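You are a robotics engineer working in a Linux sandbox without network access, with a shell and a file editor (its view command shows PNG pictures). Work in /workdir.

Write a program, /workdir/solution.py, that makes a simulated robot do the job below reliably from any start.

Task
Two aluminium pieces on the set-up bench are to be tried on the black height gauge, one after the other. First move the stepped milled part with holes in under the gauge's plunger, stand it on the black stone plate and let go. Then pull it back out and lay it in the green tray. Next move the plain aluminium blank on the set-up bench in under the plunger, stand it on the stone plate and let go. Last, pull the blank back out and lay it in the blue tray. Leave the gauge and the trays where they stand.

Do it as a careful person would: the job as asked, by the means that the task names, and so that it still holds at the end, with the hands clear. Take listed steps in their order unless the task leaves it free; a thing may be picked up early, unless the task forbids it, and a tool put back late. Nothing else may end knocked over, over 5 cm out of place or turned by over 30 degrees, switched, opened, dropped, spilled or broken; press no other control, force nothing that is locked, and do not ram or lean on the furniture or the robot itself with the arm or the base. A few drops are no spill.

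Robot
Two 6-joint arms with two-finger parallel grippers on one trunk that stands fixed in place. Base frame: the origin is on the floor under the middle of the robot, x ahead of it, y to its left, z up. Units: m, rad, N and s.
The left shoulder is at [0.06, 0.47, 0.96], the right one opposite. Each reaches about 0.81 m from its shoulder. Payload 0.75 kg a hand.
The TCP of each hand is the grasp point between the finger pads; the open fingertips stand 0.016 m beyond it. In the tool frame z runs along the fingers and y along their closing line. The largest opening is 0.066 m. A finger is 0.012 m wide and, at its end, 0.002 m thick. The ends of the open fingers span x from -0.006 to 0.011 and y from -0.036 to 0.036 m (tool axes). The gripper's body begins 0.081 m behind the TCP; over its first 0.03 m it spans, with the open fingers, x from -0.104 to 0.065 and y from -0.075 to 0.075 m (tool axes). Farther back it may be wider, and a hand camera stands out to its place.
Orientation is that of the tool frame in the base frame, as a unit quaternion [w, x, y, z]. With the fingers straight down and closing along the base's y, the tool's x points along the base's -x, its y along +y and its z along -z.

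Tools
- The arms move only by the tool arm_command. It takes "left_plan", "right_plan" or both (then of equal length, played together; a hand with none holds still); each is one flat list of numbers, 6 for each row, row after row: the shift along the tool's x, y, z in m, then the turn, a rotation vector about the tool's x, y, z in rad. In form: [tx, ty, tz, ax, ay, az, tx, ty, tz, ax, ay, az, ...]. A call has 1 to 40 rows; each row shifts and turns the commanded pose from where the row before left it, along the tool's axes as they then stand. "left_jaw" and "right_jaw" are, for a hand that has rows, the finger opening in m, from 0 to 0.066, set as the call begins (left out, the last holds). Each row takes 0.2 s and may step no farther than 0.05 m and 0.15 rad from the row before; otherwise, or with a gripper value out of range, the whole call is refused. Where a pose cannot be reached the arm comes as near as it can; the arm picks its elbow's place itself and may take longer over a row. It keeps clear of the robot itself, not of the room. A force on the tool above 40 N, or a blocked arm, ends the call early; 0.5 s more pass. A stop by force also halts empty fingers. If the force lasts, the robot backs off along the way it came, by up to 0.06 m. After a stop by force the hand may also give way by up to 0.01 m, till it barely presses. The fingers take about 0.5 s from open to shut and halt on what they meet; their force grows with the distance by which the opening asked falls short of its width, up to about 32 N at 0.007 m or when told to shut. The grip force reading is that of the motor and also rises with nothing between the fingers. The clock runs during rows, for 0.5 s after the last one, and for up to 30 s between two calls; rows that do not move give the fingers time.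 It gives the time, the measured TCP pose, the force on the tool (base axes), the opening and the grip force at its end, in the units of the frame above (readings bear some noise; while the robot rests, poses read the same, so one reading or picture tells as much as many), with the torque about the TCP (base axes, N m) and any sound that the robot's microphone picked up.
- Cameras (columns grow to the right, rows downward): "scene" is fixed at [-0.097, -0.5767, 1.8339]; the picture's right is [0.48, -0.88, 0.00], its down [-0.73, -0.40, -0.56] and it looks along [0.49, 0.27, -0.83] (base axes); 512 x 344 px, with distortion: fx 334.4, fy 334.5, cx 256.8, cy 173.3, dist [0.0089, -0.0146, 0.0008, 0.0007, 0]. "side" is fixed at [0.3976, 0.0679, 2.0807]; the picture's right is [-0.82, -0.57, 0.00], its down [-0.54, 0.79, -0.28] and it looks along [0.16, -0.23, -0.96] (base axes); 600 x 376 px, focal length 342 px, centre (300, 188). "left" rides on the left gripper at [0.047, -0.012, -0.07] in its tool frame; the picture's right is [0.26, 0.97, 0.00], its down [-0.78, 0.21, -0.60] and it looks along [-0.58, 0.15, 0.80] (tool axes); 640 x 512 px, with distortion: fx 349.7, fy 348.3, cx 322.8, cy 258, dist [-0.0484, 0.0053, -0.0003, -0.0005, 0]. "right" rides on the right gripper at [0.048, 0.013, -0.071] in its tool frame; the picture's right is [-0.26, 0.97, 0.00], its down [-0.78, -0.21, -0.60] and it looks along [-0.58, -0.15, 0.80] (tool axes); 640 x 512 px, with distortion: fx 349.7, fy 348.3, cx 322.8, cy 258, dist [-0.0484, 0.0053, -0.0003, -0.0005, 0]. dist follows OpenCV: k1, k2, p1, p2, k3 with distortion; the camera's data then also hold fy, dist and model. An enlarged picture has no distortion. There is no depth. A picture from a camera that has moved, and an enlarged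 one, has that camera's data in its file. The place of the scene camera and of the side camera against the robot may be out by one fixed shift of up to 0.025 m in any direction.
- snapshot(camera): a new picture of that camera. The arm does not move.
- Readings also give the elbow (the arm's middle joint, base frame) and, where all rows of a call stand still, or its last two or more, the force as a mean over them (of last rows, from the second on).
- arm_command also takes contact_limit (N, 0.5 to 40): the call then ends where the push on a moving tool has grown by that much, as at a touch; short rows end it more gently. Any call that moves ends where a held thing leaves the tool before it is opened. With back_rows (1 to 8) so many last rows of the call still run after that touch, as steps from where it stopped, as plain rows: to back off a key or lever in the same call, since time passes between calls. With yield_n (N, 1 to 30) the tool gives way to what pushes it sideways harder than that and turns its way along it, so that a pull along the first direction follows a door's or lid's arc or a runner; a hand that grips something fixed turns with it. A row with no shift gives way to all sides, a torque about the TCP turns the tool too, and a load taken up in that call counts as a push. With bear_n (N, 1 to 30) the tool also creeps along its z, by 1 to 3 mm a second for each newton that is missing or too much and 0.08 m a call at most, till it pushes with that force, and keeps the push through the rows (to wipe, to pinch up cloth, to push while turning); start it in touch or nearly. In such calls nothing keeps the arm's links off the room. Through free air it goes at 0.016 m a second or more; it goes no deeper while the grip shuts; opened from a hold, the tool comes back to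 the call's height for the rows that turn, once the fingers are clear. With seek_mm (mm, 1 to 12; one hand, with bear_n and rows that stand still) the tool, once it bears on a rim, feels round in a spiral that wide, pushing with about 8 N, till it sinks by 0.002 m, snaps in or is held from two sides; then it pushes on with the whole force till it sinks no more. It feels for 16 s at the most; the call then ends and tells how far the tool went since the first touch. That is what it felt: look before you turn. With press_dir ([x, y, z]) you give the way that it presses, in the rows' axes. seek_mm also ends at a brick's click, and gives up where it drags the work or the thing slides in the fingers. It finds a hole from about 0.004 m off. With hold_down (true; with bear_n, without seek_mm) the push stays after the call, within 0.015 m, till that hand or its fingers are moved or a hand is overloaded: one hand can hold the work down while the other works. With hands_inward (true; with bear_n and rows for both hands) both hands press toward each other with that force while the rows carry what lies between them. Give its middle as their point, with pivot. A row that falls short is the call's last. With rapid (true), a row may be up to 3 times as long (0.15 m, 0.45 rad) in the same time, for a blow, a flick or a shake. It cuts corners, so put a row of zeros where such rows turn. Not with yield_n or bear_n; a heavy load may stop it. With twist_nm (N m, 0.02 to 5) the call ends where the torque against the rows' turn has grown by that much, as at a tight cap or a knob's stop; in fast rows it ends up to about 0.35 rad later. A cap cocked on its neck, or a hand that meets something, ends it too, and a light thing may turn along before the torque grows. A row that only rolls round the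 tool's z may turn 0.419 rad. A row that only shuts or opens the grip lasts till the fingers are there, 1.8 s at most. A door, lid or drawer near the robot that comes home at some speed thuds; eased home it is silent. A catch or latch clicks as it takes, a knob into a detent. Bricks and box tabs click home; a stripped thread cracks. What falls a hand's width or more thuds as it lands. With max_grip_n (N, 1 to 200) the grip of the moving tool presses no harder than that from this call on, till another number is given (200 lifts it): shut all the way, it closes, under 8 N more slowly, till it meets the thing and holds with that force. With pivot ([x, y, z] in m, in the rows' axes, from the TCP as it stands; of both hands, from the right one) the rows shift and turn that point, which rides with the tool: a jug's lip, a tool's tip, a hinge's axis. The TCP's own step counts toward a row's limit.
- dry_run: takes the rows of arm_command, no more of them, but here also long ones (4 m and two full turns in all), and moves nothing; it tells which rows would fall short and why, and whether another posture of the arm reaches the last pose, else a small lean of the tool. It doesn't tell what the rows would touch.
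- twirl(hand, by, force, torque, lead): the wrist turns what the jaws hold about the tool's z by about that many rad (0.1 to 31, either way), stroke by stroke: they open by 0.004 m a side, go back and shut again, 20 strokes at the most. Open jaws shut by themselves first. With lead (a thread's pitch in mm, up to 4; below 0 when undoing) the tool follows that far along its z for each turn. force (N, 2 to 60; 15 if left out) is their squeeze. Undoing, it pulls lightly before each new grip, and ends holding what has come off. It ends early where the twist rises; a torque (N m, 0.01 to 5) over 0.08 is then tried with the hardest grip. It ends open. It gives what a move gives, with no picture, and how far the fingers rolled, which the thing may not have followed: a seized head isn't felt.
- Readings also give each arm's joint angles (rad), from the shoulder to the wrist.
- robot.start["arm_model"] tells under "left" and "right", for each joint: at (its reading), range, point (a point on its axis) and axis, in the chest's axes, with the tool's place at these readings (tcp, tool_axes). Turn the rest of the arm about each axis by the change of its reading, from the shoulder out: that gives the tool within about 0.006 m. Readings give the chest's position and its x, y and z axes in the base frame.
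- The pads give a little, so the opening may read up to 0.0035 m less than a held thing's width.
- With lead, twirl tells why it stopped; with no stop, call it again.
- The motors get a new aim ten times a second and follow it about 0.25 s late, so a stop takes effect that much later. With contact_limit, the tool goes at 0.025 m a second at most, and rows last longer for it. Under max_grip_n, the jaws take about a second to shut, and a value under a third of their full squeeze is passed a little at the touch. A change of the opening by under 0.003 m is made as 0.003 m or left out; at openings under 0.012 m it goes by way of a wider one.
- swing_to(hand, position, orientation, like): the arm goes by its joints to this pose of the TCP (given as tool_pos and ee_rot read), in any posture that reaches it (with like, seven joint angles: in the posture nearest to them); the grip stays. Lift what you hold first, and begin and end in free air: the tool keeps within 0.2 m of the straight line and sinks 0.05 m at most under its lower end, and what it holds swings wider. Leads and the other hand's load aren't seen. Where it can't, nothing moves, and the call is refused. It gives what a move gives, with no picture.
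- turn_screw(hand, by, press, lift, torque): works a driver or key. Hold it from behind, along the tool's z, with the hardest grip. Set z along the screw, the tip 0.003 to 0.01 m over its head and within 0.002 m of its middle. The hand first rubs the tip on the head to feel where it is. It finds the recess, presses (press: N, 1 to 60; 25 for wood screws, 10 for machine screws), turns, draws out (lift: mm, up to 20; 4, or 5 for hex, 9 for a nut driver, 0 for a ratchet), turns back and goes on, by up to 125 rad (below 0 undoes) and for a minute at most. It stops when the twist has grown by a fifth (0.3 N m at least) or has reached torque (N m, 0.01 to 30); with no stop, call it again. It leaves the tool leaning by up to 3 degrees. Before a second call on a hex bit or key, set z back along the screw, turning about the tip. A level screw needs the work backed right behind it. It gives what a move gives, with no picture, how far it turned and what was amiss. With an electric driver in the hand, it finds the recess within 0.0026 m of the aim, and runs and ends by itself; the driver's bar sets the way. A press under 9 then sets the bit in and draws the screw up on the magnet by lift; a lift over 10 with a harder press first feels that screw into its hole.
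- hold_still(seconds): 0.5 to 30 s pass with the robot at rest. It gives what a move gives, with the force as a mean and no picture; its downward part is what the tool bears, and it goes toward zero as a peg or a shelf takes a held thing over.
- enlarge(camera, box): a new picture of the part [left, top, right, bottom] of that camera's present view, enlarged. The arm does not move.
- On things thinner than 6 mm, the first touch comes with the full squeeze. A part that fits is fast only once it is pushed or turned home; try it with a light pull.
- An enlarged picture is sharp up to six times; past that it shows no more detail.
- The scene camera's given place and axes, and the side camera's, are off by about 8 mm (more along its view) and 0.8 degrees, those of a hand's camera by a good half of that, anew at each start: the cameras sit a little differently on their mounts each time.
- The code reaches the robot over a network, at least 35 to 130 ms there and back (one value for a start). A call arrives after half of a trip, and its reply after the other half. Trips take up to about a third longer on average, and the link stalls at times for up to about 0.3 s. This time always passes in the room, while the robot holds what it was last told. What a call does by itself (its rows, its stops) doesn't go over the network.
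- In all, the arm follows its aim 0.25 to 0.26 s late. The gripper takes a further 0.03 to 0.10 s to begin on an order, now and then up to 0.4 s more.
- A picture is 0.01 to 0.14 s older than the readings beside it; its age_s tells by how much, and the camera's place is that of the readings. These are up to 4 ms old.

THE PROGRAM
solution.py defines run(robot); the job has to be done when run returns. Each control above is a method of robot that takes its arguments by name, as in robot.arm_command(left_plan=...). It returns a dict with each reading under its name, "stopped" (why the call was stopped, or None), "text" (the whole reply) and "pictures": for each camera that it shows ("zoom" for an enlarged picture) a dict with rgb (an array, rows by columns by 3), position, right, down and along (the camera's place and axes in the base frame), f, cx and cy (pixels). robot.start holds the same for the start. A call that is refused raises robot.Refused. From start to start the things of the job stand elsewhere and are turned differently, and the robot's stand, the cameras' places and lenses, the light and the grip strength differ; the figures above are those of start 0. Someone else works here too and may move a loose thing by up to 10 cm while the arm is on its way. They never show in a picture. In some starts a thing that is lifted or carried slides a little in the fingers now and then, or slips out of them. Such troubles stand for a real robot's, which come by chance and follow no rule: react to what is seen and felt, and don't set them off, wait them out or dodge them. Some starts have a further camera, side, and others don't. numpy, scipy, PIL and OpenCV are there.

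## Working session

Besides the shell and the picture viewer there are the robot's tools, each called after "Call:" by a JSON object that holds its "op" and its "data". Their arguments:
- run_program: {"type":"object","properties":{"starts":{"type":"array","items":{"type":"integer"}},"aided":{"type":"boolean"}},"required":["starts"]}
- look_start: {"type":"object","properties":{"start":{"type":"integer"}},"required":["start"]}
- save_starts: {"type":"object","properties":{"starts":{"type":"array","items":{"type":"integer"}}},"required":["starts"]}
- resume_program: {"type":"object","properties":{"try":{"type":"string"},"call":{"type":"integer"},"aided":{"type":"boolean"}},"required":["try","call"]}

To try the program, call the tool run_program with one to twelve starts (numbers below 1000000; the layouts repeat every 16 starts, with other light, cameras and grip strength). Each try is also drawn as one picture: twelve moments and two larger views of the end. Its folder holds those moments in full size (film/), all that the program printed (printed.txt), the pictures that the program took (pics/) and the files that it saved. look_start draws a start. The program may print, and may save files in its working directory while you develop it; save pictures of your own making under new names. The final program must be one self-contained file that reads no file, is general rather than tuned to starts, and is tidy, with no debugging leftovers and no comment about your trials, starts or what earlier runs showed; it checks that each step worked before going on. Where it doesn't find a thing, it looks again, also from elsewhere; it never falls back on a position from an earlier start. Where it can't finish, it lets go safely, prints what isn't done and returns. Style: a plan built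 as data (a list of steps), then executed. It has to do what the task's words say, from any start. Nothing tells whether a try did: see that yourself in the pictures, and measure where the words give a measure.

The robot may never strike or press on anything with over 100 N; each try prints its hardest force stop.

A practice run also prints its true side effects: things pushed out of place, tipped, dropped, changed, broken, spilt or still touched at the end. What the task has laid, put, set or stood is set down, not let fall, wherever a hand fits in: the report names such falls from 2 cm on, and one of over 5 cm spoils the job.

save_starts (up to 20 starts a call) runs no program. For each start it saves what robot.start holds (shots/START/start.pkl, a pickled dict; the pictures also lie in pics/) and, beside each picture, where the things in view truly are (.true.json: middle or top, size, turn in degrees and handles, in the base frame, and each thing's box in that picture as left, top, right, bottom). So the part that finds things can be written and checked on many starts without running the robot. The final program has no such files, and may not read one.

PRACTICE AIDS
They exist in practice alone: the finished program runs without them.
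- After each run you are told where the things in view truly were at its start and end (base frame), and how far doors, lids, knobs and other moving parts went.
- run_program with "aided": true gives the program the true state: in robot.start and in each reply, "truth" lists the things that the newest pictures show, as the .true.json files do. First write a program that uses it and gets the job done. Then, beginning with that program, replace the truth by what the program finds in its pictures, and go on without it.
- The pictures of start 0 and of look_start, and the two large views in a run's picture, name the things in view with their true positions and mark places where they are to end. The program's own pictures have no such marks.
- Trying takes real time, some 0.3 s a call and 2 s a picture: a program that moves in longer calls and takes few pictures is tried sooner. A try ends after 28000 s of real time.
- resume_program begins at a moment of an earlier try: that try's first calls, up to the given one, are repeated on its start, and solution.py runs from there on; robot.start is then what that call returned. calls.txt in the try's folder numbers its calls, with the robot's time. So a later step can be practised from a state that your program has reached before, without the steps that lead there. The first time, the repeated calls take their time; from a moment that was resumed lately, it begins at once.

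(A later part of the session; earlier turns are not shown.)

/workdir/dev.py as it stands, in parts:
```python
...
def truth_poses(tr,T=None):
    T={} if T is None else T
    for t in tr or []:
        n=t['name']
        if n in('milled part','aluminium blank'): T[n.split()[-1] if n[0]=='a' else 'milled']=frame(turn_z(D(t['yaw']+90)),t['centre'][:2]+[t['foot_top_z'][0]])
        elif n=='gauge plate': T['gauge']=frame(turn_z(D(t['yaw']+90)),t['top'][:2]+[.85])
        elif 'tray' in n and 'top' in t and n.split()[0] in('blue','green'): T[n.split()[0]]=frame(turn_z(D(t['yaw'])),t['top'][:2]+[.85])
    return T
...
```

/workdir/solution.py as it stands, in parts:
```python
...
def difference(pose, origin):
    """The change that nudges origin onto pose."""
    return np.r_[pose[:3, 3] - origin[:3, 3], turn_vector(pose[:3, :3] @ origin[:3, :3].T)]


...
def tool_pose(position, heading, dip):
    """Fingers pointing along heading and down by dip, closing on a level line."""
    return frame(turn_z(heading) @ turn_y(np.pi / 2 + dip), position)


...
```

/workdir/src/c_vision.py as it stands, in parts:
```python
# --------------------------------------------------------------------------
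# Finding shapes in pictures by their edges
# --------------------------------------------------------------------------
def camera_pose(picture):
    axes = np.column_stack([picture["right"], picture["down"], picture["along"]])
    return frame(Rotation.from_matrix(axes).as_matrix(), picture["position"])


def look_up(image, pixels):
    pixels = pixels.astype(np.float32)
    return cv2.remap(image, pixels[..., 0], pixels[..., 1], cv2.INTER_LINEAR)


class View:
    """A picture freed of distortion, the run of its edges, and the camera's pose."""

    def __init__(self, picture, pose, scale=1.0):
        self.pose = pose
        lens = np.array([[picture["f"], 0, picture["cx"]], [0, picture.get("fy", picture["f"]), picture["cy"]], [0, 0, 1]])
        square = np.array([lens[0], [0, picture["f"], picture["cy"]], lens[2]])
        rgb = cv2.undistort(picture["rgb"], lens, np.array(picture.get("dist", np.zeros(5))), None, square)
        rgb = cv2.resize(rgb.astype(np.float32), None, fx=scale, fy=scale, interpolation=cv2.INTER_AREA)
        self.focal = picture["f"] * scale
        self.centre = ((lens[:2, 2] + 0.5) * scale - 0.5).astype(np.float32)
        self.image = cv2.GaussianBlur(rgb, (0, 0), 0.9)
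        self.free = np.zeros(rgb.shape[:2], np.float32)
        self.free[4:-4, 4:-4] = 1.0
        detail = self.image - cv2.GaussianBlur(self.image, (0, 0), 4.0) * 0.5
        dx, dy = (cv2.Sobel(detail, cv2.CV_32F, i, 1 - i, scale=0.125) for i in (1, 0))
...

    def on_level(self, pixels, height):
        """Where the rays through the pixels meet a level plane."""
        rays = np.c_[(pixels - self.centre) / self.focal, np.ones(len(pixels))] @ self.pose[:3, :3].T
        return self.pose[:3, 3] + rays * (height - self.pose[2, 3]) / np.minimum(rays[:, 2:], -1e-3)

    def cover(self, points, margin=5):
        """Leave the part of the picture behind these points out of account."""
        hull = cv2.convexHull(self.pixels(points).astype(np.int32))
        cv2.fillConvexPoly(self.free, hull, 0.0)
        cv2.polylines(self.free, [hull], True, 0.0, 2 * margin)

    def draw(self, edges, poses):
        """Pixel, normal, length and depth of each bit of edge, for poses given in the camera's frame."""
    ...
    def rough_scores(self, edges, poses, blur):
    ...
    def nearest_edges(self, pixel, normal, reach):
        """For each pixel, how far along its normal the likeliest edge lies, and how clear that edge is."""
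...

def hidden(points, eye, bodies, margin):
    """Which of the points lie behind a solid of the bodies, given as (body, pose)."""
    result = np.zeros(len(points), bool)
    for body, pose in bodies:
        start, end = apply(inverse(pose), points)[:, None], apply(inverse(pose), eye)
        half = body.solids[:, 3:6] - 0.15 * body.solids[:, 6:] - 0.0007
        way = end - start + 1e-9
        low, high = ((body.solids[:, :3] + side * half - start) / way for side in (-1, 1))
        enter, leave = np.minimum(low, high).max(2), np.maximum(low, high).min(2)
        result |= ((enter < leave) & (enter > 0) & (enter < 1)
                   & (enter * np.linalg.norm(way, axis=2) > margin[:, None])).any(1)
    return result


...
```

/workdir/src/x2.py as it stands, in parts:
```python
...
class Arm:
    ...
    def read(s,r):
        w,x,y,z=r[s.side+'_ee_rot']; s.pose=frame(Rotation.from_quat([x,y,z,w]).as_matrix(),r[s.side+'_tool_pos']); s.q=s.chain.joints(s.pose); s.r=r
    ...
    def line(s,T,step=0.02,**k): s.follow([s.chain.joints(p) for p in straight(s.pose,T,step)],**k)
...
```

View /workdir/v/a.png

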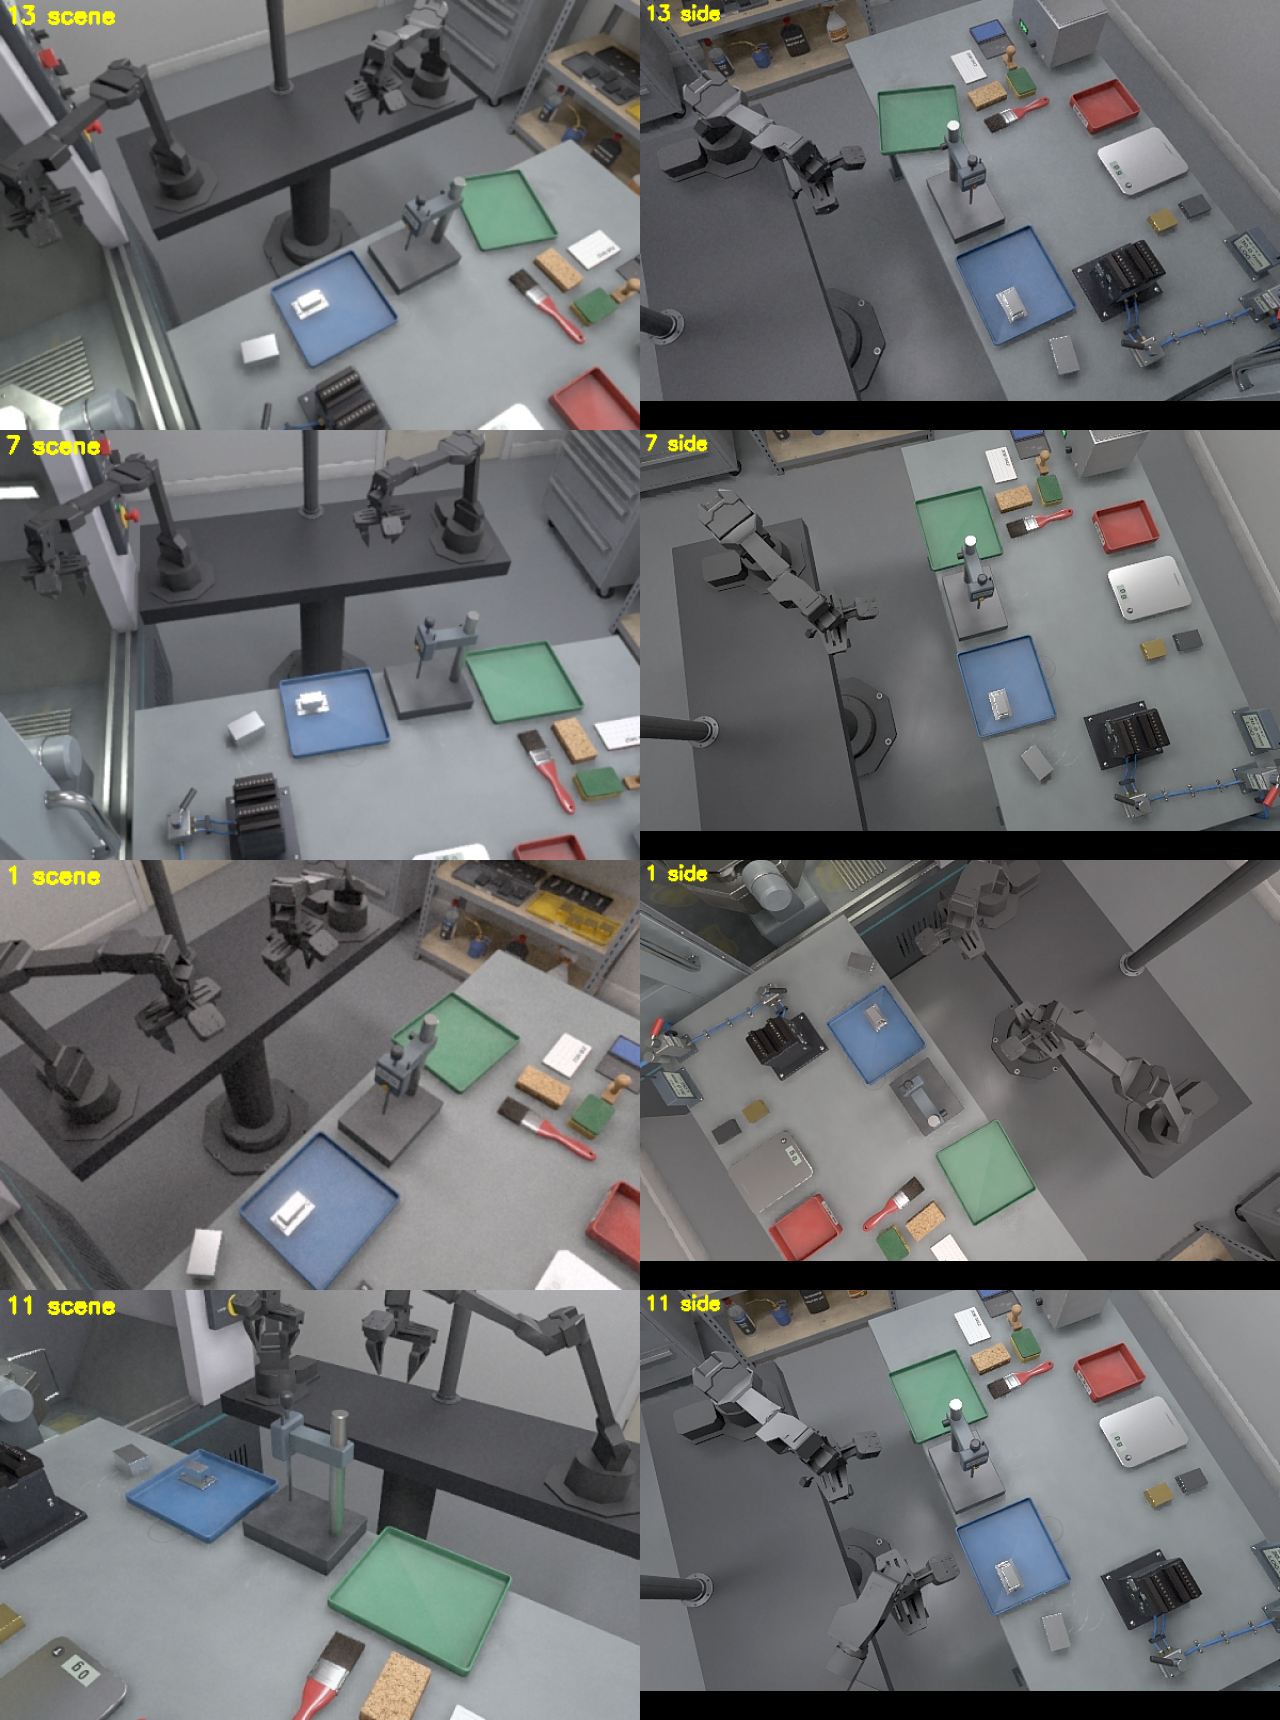

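```bash
cd /workdir && mkdir -p old && cp src/*.py old/ && cat > src/a_geometry.py <<'E'
"""Try two aluminium pieces on the height gauge, one after the other, and lay each in its tray.

The things are found by fitting their shapes to the edges in the pictures, and the same fits show where the hands
truly are. The plunger hangs lower than the pieces are tall, so each piece is first stood on the stone plate beside
it, and then slid in while the other hand holds the plunger up.
"""
from collections import namedtuple

import cv2
import numpy as np
from scipy.linalg import block_diag
from scipy.spatial.transform import Rotation

# --------------------------------------------------------------------------
# Frames: 4 x 4 matrices, singly or in stacks
# --------------------------------------------------------------------------

AHEAD, LEFT, UP = np.eye(3)
DEGREE = np.pi / 180
inverse = np.linalg.inv


def frame(rotation=np.eye(3), position=np.zeros(3)):
    result = np.zeros(np.broadcast_shapes(np.shape(rotation)[:-2], np.shape(position)[:-1]) + (4, 4))
    result[..., :3, :3], result[..., :3, 3], result[..., 3, 3] = rotation, position, 1.0
    return result


def turn_vector(rotation):
    return Rotation.from_matrix(rotation).as_rotvec()


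def turn(axis, angle):
    across = np.cross(np.eye(3), axis)
    angle = np.asarray(angle)[..., None, None]
    return np.eye(3) + np.sin(angle) * across + (1 - np.cos(angle)) * (across @ across)


def apply(pose, points):
    moved = np.atleast_2d(points) @ np.swapaxes(pose[..., :3, :3], -1, -2) + pose[..., None, :3, 3]
    return moved[..., 0, :] if np.ndim(points) == 1 else moved


def shifted(pose, shift):
    return frame(pose[..., :3, :3], pose[..., :3, 3] + shift)


def backed(pose, distance):
    """The tool's pose drawn back along its fingers."""
    return shifted(pose, -distance * pose[..., :3, 2])


def nudged(pose, change):
    """The pose shifted by the first three numbers of change, and turned on the spot by the last three."""
    rotation = Rotation.from_rotvec(change[..., 3:]).as_matrix()
    return frame(rotation @ pose[..., :3, :3], pose[..., :3, 3] + change[..., :3])


def difference(pose, origin):
    """The change that nudges origin onto pose."""
    return np.r_[pose[:3, 3] - origin[:3, 3], turn_vector(pose[:3, :3] @ origin[:3, :3].T)]


def separation(pose, origin, radius=0.1):
    """About how far a point that is radius away from a pose moves between the two."""
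    change = difference(pose, origin)
    return np.linalg.norm(np.r_[change[:3], change[3:] * radius])


def level(heading):
    return turn(UP, heading)[..., 0]


def bearing(vector):
    return np.arctan2(vector[..., 1], vector[..., 0])


def wrapped(angle, period=2 * np.pi):
    return (angle + period / 2) % period - period / 2


def upright(position, yaw):
    return frame(turn(UP, yaw), position)


def tool_pose(position, heading, dip):
    """Fingers pointing along heading and down by dip, closing on a level line."""
    return frame(turn(UP, heading) @ turn(LEFT, np.pi / 2 + dip), position)


def straight(start, end, step):
    """Evenly spaced poses on the straight way from start to end, both included."""
    count = int(separation(end, start, 0.2) / step) + 2
    return nudged(start, np.outer(np.linspace(0, 1, count), difference(end, start)))


def combinations(*values):
    return [column.ravel() for column in np.meshgrid(*values, indexing="ij")]


def span(low, high, step):
    return np.arange(low, high + step / 2, step)


class Chain:
    """Kinematics of one arm. Its joints: waist, lean, bend of the elbow, and roll, pitch and twist of the wrist."""

    def __init__(self, model, chest):
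        shoulder, elbow, wrist = (np.array(model["point"][i]) for i in (1, 3, 5))
        self.shoulder = shoulder + chest
        self.upper = np.linalg.norm(elbow - shoulder)
        self.fore = np.linalg.norm(wrist - elbow)
        self.hand = np.linalg.norm(model["tcp"] - wrist)

    def pose(self, joints):
        waist, lean, bend, roll, pitch, twist = np.moveaxis(joints, -1, 0)
        upper = turn(UP, waist) @ turn(LEFT, lean)
        fore = upper @ turn(LEFT, bend)
        hand = fore @ turn(UP, roll) @ turn(LEFT, pitch) @ turn(UP, twist)
        return frame(hand, self.shoulder + (upper * self.upper + fore * self.fore + hand * self.hand)[..., 2])

    def joints(self, pose, least_bend=0.0):
        """Joints for a pose, elbow up; out of reach, those that stretch toward it with the least bend."""
        wrist = backed(pose, self.hand)[..., :3, 3] - self.shoulder
        cosine = ((wrist ** 2).sum(-1) - self.upper ** 2 - self.fore ** 2) / (2 * self.upper * self.fore)
        waist, bend = bearing(wrist), np.arccos(np.clip(cosine, -1.0, np.cos(least_bend)))
        lean = (np.arctan2(np.hypot(wrist[..., 0], wrist[..., 1]), wrist[..., 2])
                - np.arctan2(self.fore * np.sin(bend), self.upper + self.fore * np.cos(bend)))
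        rest = turn(LEFT, -lean - bend) @ turn(UP, -waist) @ pose[..., :3, :3]
        return np.stack([waist, lean, bend, bearing(rest[..., 2]), np.arccos(np.clip(rest[..., 2, 2], -1.0, 1.0)),
                         np.arctan2(rest[..., 2, 1], -rest[..., 2, 0])], axis=-1)
E
cat > src/b_shapes.py <<'E'


# --------------------------------------------------------------------------
# Shapes of the things
# --------------------------------------------------------------------------

BENCH = 0.85
TRAY_FLOOR = 0.004
PLATE_TOP = 0.04
PLUNGER_TIP = 0.07
OPEN = 0.066
PAD = frame(position=(0.004, 0.0, 0.01))  # where the fingers touch what they grip, in the tool frame


def box(x, y, z):
    """A box between the given (low, high) bounds, as centre, half size and corner radius."""
    bounds = np.array([x, y, z], float)
    return np.r_[bounds.mean(1), np.ptp(bounds, axis=1) / 2, 0.0]


def block(width, length, bottom, top):
    return box((-length / 2, length / 2), (-width / 2, width / 2), (bottom, top))


def post(x, y, radius, bottom, top):
    return np.array([x, y, (bottom + top) / 2, radius, radius, (top - bottom) / 2, radius])


def distance_to(solids, points, limit=0.04):
    """How far each point is from the nearest of the solids, up to a limit; below zero inside."""
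    result = np.full(points.shape[:-1], limit)
    x, y, z = np.moveaxis(points, -1, 0).copy()
    for cx, cy, cz, hx, hy, hz, radius in solids:
        near = (np.abs(x - cx) < hx + limit) & (np.abs(y - cy) < hy + limit) & (np.abs(z - cz) < hz + limit)
        side = corner_distance(np.abs(x[near] - cx) - hx + radius, np.abs(y[near] - cy) - hy + radius) - radius
        result[near] = np.minimum(result[near], corner_distance(side, np.abs(z[near] - cz) - hz))
    return result


def corner_distance(a, b):
    return np.hypot(np.maximum(a, 0), np.maximum(b, 0)) + np.minimum(np.maximum(a, b), 0)


def edge(start, end, spacing, faces=np.zeros(6), radius=0.0):
    """Rows for short bits of an edge: place, extent, the normals of the faces there, and an outline's offset."""
    count = max(1, round(np.linalg.norm(end - start) / spacing))
    step = (end - start) / count
    return [np.r_[start + step * (i + 0.5), step, np.ravel(faces), radius] for i in range(count)]


def edges_of(solids, spacing, trim=0.0):
    rows, axes = [], np.eye(3)
    for solid in solids:
        centre, half, radius = solid[:3], solid[3:6], solid[6]
        for along in range(3):
            run = axes[along] * (half[along] - trim)
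            if radius == 0 and half[along] > trim + 0.002:
                for a, b in ((1, 1), (1, -1), (-1, 1), (-1, -1)):
                    faces = a * axes[along - 1], b * axes[along - 2]
                    middle = centre + (faces[0] + faces[1]) * half
                    rows += edge(middle - run, middle + run, spacing, faces)
        if radius:
            run = UP * half[2]
            for side in (radius, -radius):
                rows += edge(centre - run, centre + run, spacing, radius=side)
    return np.array(rows)


def outline(solids, spacing):
    """Points along the edges of boxes, with their corners."""
    edges = edges_of(solids, spacing)
    ends = np.vstack([edges[:, :3] + side * edges[:, 3:6] for side in (-0.5, 0.5)])
    return np.unique(ends.round(5), axis=0)


class Body:
    """A rigid thing: solids to keep clear of, edges to find it by, and its pose, with the origin at its foot."""

    yaws = span(0, 170, 10) * DEGREE
    colour = None

    def __init__(self, name, solids, edges=np.zeros((0, 13)), pose=None):
        self.name, self.solids, self.pose = name, np.array(solids), pose
        self.edges = edges[distance_to(self.solids, edges[:, :3]) + np.abs(edges[:, 12]) > -0.001]

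    @property
    def place(self):
        return self.pose[:3, 3]

    @property
    def yaw(self):
        return bearing(self.pose[:, 0])

    def local(self, points):
        return apply(inverse(self.pose), points)

    def distance(self, points):
        return distance_to(self.solids, self.local(points))

    def adjust(self, change):
        self.pose = slid(self.pose, change)


def slid(pose, change):
    """The pose moved on its level by a change of x, y and yaw."""
    return nudged(pose, np.r_[change[:2], 0.0, 0.0, 0.0, change[2]])


class Piece(Body):
    """A work piece, long along its x; the last of its solids is the one to grip."""

    def __init__(self, name, solids):
        super().__init__(name, solids, edges_of(solids, 0.005))
        self.length, self.width = 2 * self.solids[-1, 3:5]
        self.height = self.solids[-1, 2] + self.solids[-1, 5]
        self.points = outline(self.solids[np.unique([0, len(solids) - 1])], 0.012)


def milled_part():
    lugs = [box((side * 0.0295, side * 0.038), (-0.0155, 0.0155), (0.0065, 0.0135)) for side in (1, -1)]
    return Piece("milled part", [block(0.05, 0.08, 0.0, 0.0065), *lugs, block(0.028, 0.055, 0.0065, 0.038)])


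def blank():
    return Piece("blank", [block(0.05, 0.08, 0.0, 0.04)])


class Stand(Body):
    """A thing to stand pieces on; the first of its solids bears them."""

    def margin(self, points):
        """How far inside the bearing face the points lie, seen from above."""
        return (self.solids[0, 3:5] - np.abs(self.local(points)[..., :2] - self.solids[0, :2])).min(-1)

    @property
    def top(self):
        return BENCH + 2 * self.solids[0, 5]


class Tray(Stand):
    """A tray; colour is the channel that outshines the others."""

    yaws = span(0, 175, 5) * DEGREE

    def __init__(self, name, colour):
        walls = [box((-0.124, 0.124), (side * 0.107, side * 0.114), (0.0, 0.021)) for side in (1, -1)]
        walls += [box((side * 0.117, side * 0.124), (-0.114, 0.114), (0.0, 0.021)) for side in (1, -1)]
        edges = edges_of([block(0.229, 0.249, 0.0, 0.021)], 0.01, trim=0.012)
        super().__init__(name, [block(0.214, 0.234, 0.0, TRAY_FLOOR), *walls], edges)
        self.colour = colour


class Gauge(Stand):
    """The height gauge. Its origin lies under the plunger, and y runs from there to the column."""

    yaws = span(-30, 30, 6) * DEGREE

    def __init__(self):
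        plate = box((-0.075, 0.075), (-0.065, 0.135), (0.0, PLATE_TOP))
        head = box((-0.029, 0.029), (-0.0145, 0.0145), (0.181, 0.2505))
        arm = box((-0.018, 0.018), (0.0145, 0.124), (0.204, 0.2345))
        column, aerial = post(0.0, 0.106, 0.014, PLATE_TOP, 0.29), post(0.024, 0.008, 0.0025, 0.251, 0.275)
        clamp = box((-0.045, -0.018), (0.096, 0.116), (0.21, 0.23))
        button = box((-0.007, 0.007), (-0.021, -0.0145), (0.187, 0.201))
        plunger = [post(0.0, 0.0, 0.004, PLUNGER_TIP, 0.181), post(0.0, 0.0, 0.004, 0.251, 0.273),
                   post(0.0, 0.0, 0.012, 0.283, 0.301)]
        edges = np.vstack([edges_of([plate, column, aerial, *plunger], 0.007), edges_of([head, arm], 0.007, 0.006)])
        super().__init__("gauge", [plate, head, arm, column, aerial, clamp, button, *plunger], edges)


def finger_corners(gap, side):
    """Corners of a finger in the tool frame: the tip, the blade 56 mm behind it, the root, and the blade's window."""
    corners = np.array([(-0.0008, 0.0, 0.016), (0.0092, 0.0, 0.016), (0.0092, 0.0017, 0.016),
                        (-0.0191, 0.0046, -0.04), (0.0206, 0.0046, -0.04), (0.0206, 0.0252, -0.04),
                        (-0.028, 0.006, -0.066), (0.02, 0.006, -0.058),
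                        (0.0034, 0.0015, -0.0022), (0.0112, 0.0046, -0.04), (-0.0092, 0.0046, -0.04)])
    return (corners + LEFT * gap / 2) * (1, side, 1)


def finger_edges(gap, pairs, spacing):
    fingers = [finger_corners(gap, side) for side in (1, -1)]
    return np.vstack([edge(corners[a], corners[b], spacing) for corners in fingers for a, b in pairs])


class Hand(Body):
    """A gripper with its cameras, in the tool frame. Its edges are those of the fingers that its own camera sees."""

    def __init__(self, side, gap, pose=np.eye(4)):
        camera = 0.0125 if side == "right" else -0.0125
        solids = [box((-0.03, 0.03), (-0.075, 0.075), (-0.111, -0.081)),
                  box((-0.104, -0.03), (-0.021, 0.021), (-0.12, -0.096)),
                  box((0.046, 0.066), (camera - 0.01, camera + 0.01), (-0.09, -0.063)),
                  box((-0.04, 0.04), (-0.035, 0.035), (-0.22, -0.111))]
        edges = finger_edges(gap, ((0, 1), (0, 3), (1, 4), (2, 5), (8, 9), (8, 10)), 0.003)
        super().__init__(side + " hand", solids, edges, pose)
        blades = finger_edges(gap, ((0, 3), (1, 4), (2, 5), (3, 6), (0, 5)), 0.009)[:, :3]
        self.points = np.vstack([outline(solids[:3], 0.012), outline(solids[3:], 0.03), blades,
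                                 finger_corners(gap, 1), finger_corners(gap, -1)])


def hand_in_the_way(side, gap, pose):
    """A hand as a thing that the other one has to keep clear of."""
    fingers = [box((-0.008, 0.013), (-gap / 2 - 0.012, gap / 2 + 0.012), (-0.012, 0.016)),
               box((-0.02, 0.021), (-gap / 2 - 0.025, gap / 2 + 0.025), (-0.081, -0.012))]
    return Body(side + " hand", [*Hand(side, gap).solids, *fingers], pose=pose)
E
python3 - <<'E'
import re
s=open('/workdir/old/c_vision.py').read()
head=s[:s.index('def hidden(')]
head=head.replace('''    """A picture freed of distortion, the run of its edges, and the camera's pose."""

    def __init__(self, picture, pose, scale=1.0):
        self.pose = pose
        lens = np.array([[picture["f"], 0, picture["cx"]], [0, picture.get("fy", picture["f"]), picture["cy"]], [0, 0, 1]])
        square = np.array([lens[0], [0, picture["f"], picture["cy"]], lens[2]])
''','''    """A picture freed of distortion, the run of its edges, the eye that took it, and the camera's supposed pose."""

    def __init__(self, picture, eye, pose, scale=1.0):
        self.eye, self.pose, self.screens = eye, pose, {}
        square = np.array([[picture["f"], 0, picture["cx"]], [0, picture["f"], picture["cy"]], [0, 0, 1]])
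        lens = np.array([square[0], [0, picture.get("fy", picture["f"]), picture["cy"]], square[2]])
''')
a=head.index('    def on_level'); b=head.index('    def cover')
head=head[:a]+'''    def shows(self, points):
        return look_up(self.free, self.pixels(points)) > 0.9

    def coloured(self, points, channel):
        """Where the picture has a strong colour of that channel at the points."""
        rgb = look_up(self.image, self.pixels(points))
        return (rgb.argmax(-1) == channel) & (rgb[..., channel] > 1.25 * rgb[..., 0] + 5)

'''+head[b:]
head=head.replace('def cover(self, points, margin=5)','def cover(self, points, margin=3)')
head=head.replace('''def look_up(image, pixels):
    pixels = pixels.astype(np.float32)
    return cv2.remap(image, pixels[..., 0], pixels[..., 1], cv2.INTER_LINEAR)
''','''def look_up(image, pixels):
    table = np.atleast_3d(pixels.T).T.astype(np.float32) if pixels.ndim > 2 else pixels[None].astype(np.float32)
    return cv2.remap(image, table, None, cv2.INTER_LINEAR).reshape(pixels.shape[:-1] + image.shape[2:])
''').replace("np.atleast_3d(pixels.T).T.astype(np.float32) if pixels.ndim > 2 else pixels[None].astype(np.float32)","np.ascontiguousarray(pixels, np.float32).reshape(-1, *pixels.shape[-2:])")
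tail='''def hidden(points, eye, placed, margin):
    """Which of the points lie behind a solid of the placed bodies (a dict of their poses)."""
    result = np.zeros(len(points), bool)
    for body, pose in placed.items():
        start, end = apply(inverse(pose), points)[:, None], apply(inverse(pose), eye)
        half = body.solids[:, 3:6] - 0.15 * body.solids[:, 6:] - 0.0007
        way = end - start + 1e-9
        low, high = ((body.solids[:, :3] + side * half - start) / way for side in (-1, 1))
        enter, leave = np.minimum(low, high).max(2), np.maximum(low, high).min(2)
        result |= ((enter < leave) & (enter > 0) & (enter < 1)
                   & (enter * np.linalg.norm(way, axis=2) > margin[:, None])).any(1)
    return result


def shown_edges(view, camera, placed, body):
    """The bits of a body's edges that are in plain view: rows, world points, pixels, normals, lengths, depths."""
    pixel, normal, length, depth = (part[0] for part in view.draw(body.edges, (inverse(camera) @ placed[body])[None]))
    points = apply(placed[body], body.edges[:, :3])
    keep = (length > 0.5) & (look_up(view.free, pixel) > 0.9)
    keep[keep] = ~hidden(points[keep], camera[:3, 3], {**placed, **view.screens}, 1.5 * np.abs(body.edges[keep, 12]))
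    return [part[keep] for part in (body.edges, points, pixel, normal, np.minimum(length, 20.0), depth)]


def support(view, camera, placed, body):
    """How many pixels of a body's edges should show, and how well the picture bears them out, from 0 to 1.

    A piece is marked down for a side that is missing, and for being mostly out of sight.
    """
    edges, _, pixel, normal, length, _ = shown_edges(view, camera, placed, body)
    if len(edges) == 0:
        return 0.0, 0.0
    miss, clear = view.nearest_edges(pixel, normal, 2)
    found = np.minimum(clear / 0.4, 1.0) * np.exp(-(miss / 2.0) ** 2)
    if not isinstance(body, Piece):
        return length.sum(), found @ length / max(length.sum(), 250.0)
    whole = np.minimum(view.draw(body.edges, (inverse(camera) @ placed[body])[None])[2], 20.0).sum()
    sides = [(edges[:, 3 + axis] != 0) & (edges[:, 1 - axis] * sign > 0) for axis in (0, 1) for sign in (1, -1)]
    shares = [np.average(found[side], weights=length[side]) for side in sides if length[side].sum() > 8]
    weakest = min(shares) if len(shares) > 2 else 0.0
    in_sight = min(1.0, length.sum() / whole / 0.55)
    return length.sum(), (0.6 * np.average(found, weights=length) + 0.4 * weakest) * in_sight


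Fit = namedtuple("Fit", "view camera placed change spread quality overall strain")


def refine(view, prior, camera, placed):
    """Draw the camera, and the bodies on their levels, onto the picture's edges.

    prior is the covariance of six numbers by which the camera may be off the view's pose, and three for each body.
    """
    firmness, first = inverse(prior), placed
    change = np.r_[difference(camera, view.pose), np.zeros(3 * len(placed))]
    for reach in (10, 8, 6, 5, 4, 3, 2, 2):
        matrix, vector = firmness.copy(), -firmness @ change
        for i, body in enumerate(placed):
            _, points, pixel, normal, length, depth = shown_edges(view, camera, placed, body)
            if len(points) == 0:
                continue
            miss, clear = view.nearest_edges(pixel, normal, reach)
            slant = -((pixel - view.centre) * normal).sum(1)
            pull = np.c_[normal * view.focal, slant] / depth[:, None] @ camera[:3, :3].T
            slopes = np.c_[-pull, -np.cross(points - camera[:3, 3], pull),
                           pull[:, :2], np.cross(points - placed[body][:3, 3], pull)[:, 2]]
            weight = clear * length / 25 / (1 + (miss / (0.5 * reach)) ** 2) / (0.4 * reach) ** 2
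            rows = np.r_[:6, 6 + 3 * i:9 + 3 * i]
            matrix[np.ix_(rows, rows)] += slopes.T @ (slopes * weight[:, None])
            vector[rows] += slopes.T @ (miss * weight)
        change = change + np.linalg.solve(matrix, vector)
        camera = nudged(view.pose, change[:6])
        placed = {body: slid(first[body], part) for body, part in zip(first, change[6:].reshape(-1, 3))}
    lengths, shares = np.array([support(view, camera, placed, body) for body in placed]).reshape(-1, 2).T
    return Fit(view, camera, placed, change, inverse(matrix), dict(zip(placed, shares)),
               shares @ lengths / max(lengths.sum(), 100.0), 0.004 * change @ firmness @ change)


def distinct(view, edges, poses, scores, count):
    """Indices of the best poses, leaving out those that look like a better one."""
    order = np.argsort(-scores)[:400]
    pixel = view.draw(edges[::len(edges) // 20 + 1], poses[order])[0]
    chosen = []
    for i in range(len(order)):
        if len(chosen) < count and all(np.abs(pixel[i] - pixel[k]).mean() > 5 for k in chosen):
            chosen.append(i)
    return order[chosen]


def find_camera(view, prior, placed):
    """The best fit of the camera to the placed bodies, sought all over its doubt against the first of them."""
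    fits, rows = [refine(view, prior, view.pose, placed)], [np.zeros((0, 13))]
    for body, pose in placed.items():
        edges, points = shown_edges(view, view.pose, placed, body)[:2]
        rows.append(np.c_[points, edges[:, 3:6] @ pose[:3, :3].T, np.zeros((len(edges), 6)), edges[:, 12]])
    edges = np.vstack(rows)
    if len(edges) < 15:
        return fits[0]
    relative = np.eye(6, len(prior))
    relative[:2, 6:8] = -np.eye(2)
    changes = np.random.default_rng(0).multivariate_normal(np.zeros(6), relative @ prior @ relative.T, 30000)
    worlds = inverse(nudged(view.pose, changes))
    for start in changes[distinct(view, edges, worlds, view.rough_scores(edges, worlds, 4.0), 6)]:
        for spread, blur in ((0.4, 3.0), (0.15, 2.0)):
            near = start + changes[:1500] * spread
            start = near[np.argmax(view.rough_scores(edges, inverse(nudged(view.pose, near)), blur))]
        fits.append(refine(view, prior, nudged(view.pose, start), placed))
    return max(fits, key=lambda fit: fit.overall - fit.strain)


def find_body(view, prior, camera, placed, body, spots):
    """The best fit with one more body, which stands upright near one of the spots."""
    poses = upright(spots[:, None], body.yaws).reshape(-1, 4, 4)
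    seen = inverse(camera) @ poses
    best = distinct(view, body.edges, seen, view.rough_scores(body.edges, seen, 2.5), 8)
    fits = [refine(view, prior, camera, {**placed, body: poses[i]}) for i in best]
    return max(fits, key=lambda fit: fit.quality[body] - fit.strain)
'''
open('/workdir/src/c_vision.py','w').write(head+tail)
E
cat > src/d_map.py <<'E'


# --------------------------------------------------------------------------
# The map: where the things, the cameras and the hands truly are
# --------------------------------------------------------------------------

SEEN, SURE = 0.48, 0.66  # how well a picture has to bear a body out
ANYWHERE = np.array([0.1, 0.1, 0.5])


class Map:
    """One Kalman filter over the places of the bodies and the errors of the eyes, which are cameras and arms."""

    def __init__(self, bodies):
        self.bodies, self.rows, self.spread = bodies, {}, np.zeros((0, 0))

    def loosen(self, part, doubt, keep=0.0):
        """Keep only that share of the part's old doubt and its ties to the others, and add a new doubt."""
        if part not in self.rows:
            self.rows[part] = len(self.spread) + np.arange(len(doubt))
            self.spread = np.pad(self.spread, (0, len(doubt)))
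        rows = self.rows[part]
        self.spread[:, rows] *= keep
        self.spread.T[:, rows] *= keep
        self.spread[rows, rows] += np.square(doubt)

    def placed(self, but=None):
        return {body: body.pose for body in self.bodies if body.pose is not None and body is not but}

    def prior(self, view, placed):
        """How the camera and the bodies hang on the filter's numbers, and the covariance that this gives them."""
        slopes = np.zeros((6 + 3 * len(placed), len(self.spread)))
        slopes[:6, self.rows[view.eye]] = view.eye.slopes()
        for i, body in enumerate(placed):
            slopes[6 + 3 * i + np.arange(3), self.rows[body]] = 1.0
        noise = np.r_[[0.0007] * 3, [0.002] * 3, [0.0006, 0.0006, 0.004] * len(placed)]
        return slopes, slopes @ self.spread @ slopes.T + np.diag(noise ** 2)

    def learn(self, fit):
        slopes, prior = self.prior(fit.view, fit.placed)
        gain = self.spread @ slopes.T @ inverse(prior)
        self.spread -= gain @ (prior - fit.spread) @ gain.T
        self.spread = (self.spread + self.spread.T) / 2
        for part, rows in self.rows.items():
            part.adjust(gain[rows] @ fit.change)

    def fit(self, view, placed):
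        return find_camera(view, self.prior(view, placed)[1], placed)

    def search(self, view, body, centre, radius):
        """The best fit of the body anywhere within radius of centre; None if the view shows no place for it."""
        spots = self.spots(view, body, centre, radius)
        if len(spots) == 0:
            return None
        others = self.placed(but=body)
        known = self.fit(view, others)
        prior = block_diag(self.prior(view, others)[1], np.diag(ANYWHERE ** 2))
        return find_body(view, prior, known.camera if known.overall > SEEN else view.pose, others, body, spots)

    def adopt(self, fit, body):
        """Put the body where a search has found it."""
        body.pose = fit.placed[body]
        self.loosen(body, ANYWHERE)
        placed = self.placed()
        self.learn(refine(fit.view, self.prior(fit.view, placed)[1], fit.camera, placed))

    def sight(self, view, body, radius):
        """Look for the body in a view, first where it should be and then within radius; learn from it if it shows."""
        fit = self.fit(view, {body: body.pose, **self.placed(but=body)})
        quality = fit.quality[body] - fit.strain
        if quality < SURE:
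            other = self.search(view, body, body.place, radius)
            if other and other.quality[body] - other.strain > max(quality + 0.06, SEEN):
                self.adopt(other, body)
                return True
        if quality > SEEN:
            self.learn(fit)
        return quality > SEEN

    def floor(self, points):
        """The height of what a piece would stand on at each of the points."""
        heights = np.full(np.shape(points)[:-1], BENCH)
        for stand in self.placed():
            if isinstance(stand, Stand):
                heights = np.where(stand.margin(points) > 0, stand.top, heights)
        return heights

    def spots(self, view, body, centre, radius):
        """Places in view, within reach of the job, where the body's foot could be."""
        steps = span(-radius, radius, 0.005 if isinstance(body, Piece) else 0.007)
        spots = np.column_stack(combinations(centre[0] + steps, centre[1] + steps, BENCH))
        if isinstance(body, Piece):
            spots[:, 2] = self.floor(spots)
        keep = view.shows(spots + UP * 0.02) & (np.abs(spots[:, 0] - 0.64) < 0.17)
        for other in self.placed(but=body):
            keep &= other.distance(spots + UP * 0.016) > 0.014
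        if body.colour is not None:
            ring = level(span(0, 315, 45) * DEGREE) * 0.08
            keep &= view.coloured(spots[:, None] + ring, body.colour).mean(1) > 0.6
        return spots[keep]


class FixedCamera:
    """A camera that stands in the room, a little off its given place."""

    DOUBT = np.array([0.015] * 3 + [0.012] * 3)

    def __init__(self, robot, name, chart):
        self.robot, self.name = robot, name
        self.picture = robot.start["pictures"][name]
        self.pose = camera_pose(self.picture)
        chart.loosen(self, self.DOUBT)

    def slopes(self):
        return np.eye(6)

    def adjust(self, change):
        self.pose = nudged(self.pose, change)

    def enlarged(self, centre, radius):
        """An enlarged picture of what lies within radius of centre; None if that is out of sight."""
        x, y, depth = apply(inverse(self.pose), centre)
        size = np.array(self.picture["rgb"].shape[1::-1])
        pixel = np.array([x, y]) / depth * self.picture["f"] + (self.picture["cx"], self.picture["cy"])
        if depth < 0.1 or np.any(np.abs(pixel - size / 2) > size / 2 + 0.5 * radius / depth * self.picture["f"]):
            return None
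        half = size / size[1] * np.clip(radius / depth * self.picture["f"], size[1] / 12, size[1] / 2)
        pixel = np.clip(pixel, half, size - half)
        corners = np.r_[pixel - half, pixel + half].round().astype(int).tolist()
        return self.robot.enlarge(camera=self.name, box=corners)["pictures"]["zoom"]

    def view(self, picture):
        return View(picture, self, self.pose @ inverse(camera_pose(self.picture)) @ camera_pose(picture))
E
python3 - <<'E'
import pickle,glob,numpy as np
L=pickle.load(open(glob.glob('/workdir/runs/010*')[0]+'/log.pkl','rb'))
for l in L:
    if l[0]=='zoom': print(l[1],l[2],l[3]['rgb'].shape,{k:v for k,v in l[3].items() if k!='rgb'}); 
    if l[0]=='zoom' and l[2]=='green': break
print({k:v for k,v in L[0][1]['pictures']['scene'].items() if k!='rgb'})
print([ (l[0],l[1],l[2]) for l in L if l[0] in('zoom','hand')])
print(L[0][1].keys())
E
```

```text
scene blue (346, 512, 3) {'position': array([ 1.4607, -0.2892,  2.1184]), 'right': array([0.1987, 0.9801, 0.    ]), 'down': array([ 0.7483, -0.1517, -0.6458]), 'along': array([-0.6329,  0.1283, -0.7635]), 'f': 1375.4, 'cx': 232.9, 'cy': 1.7, 'age_s': 0.114}
scene green (346, 512, 3) {'position': array([ 1.4607, -0.2892,  2.1184]), 'right': array([0.1987, 0.9801, 0.    ]), 'down': array([ 0.7483, -0.1517, -0.6458]), 'along': array([-0.6329,  0.1283, -0.7635]), 'f': 1378.6, 'cx': -213.7, 'cy': 79.4, 'age_s': 0.094}
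{'position': array([ 1.4607, -0.2892,  2.1184]), 'right': array([0.1987, 0.9801, 0.    ]), 'down': array([ 0.7483, -0.1517, -0.6458]), 'along': array([-0.6329,  0.1283, -0.7635]), 'f': 459.1, 'cx': 256.8, 'cy': 173.3, 'fy': 459.2, 'dist': array([ 0.0089, -0.0146,  0.0008,  0.0007,  0.    ]), 'model': 'radial', 'age_s': 0.09}
[('zoom', 'scene', 'blue'), ('zoom', 'scene', 'green'), ('zoom', 'scene', 'gauge'), ('zoom', 'scene', 'blank'), ('zoom', 'side', 'blue'), ('zoom', 'side', 'green'), ('zoom', 'side', 'gauge'), ('zoom', 'side', 'blank'), ('hand', 'right', 'milled far'), ('hand', 'right', 'milled mid'), ('hand', 'right', 'milled near'), ('hand', 'right', 'blank far'), ('hand', 'right', 'blank mid'), ('hand', 'right', 'blank near'), ('zoom', 'scene', 'blank'), ('zoom', 'scene', 'hand'), ('zoom', 'side', 'hand'), ('hand', 'left', 'green'), ('hand', 'left', 'gauge far')]
dict_keys(['stopped', 'text', 't', 'left_tool_pos', 'left_ee_rot', 'left_wrist_force', 'left_ft_torque', 'left_finger_gap', 'left_gripper_force', 'left_joint angles', 'left_elbow', 'right_tool_pos', 'right_ee_rot', 'right_wrist_force', 'right_ft_torque', 'right_finger_gap', 'right_gripper_force', 'right_joint angles', 'right_elbow', 'chest position', 'chest axes', 'truth', 'pictures', 'arm_model'])
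```

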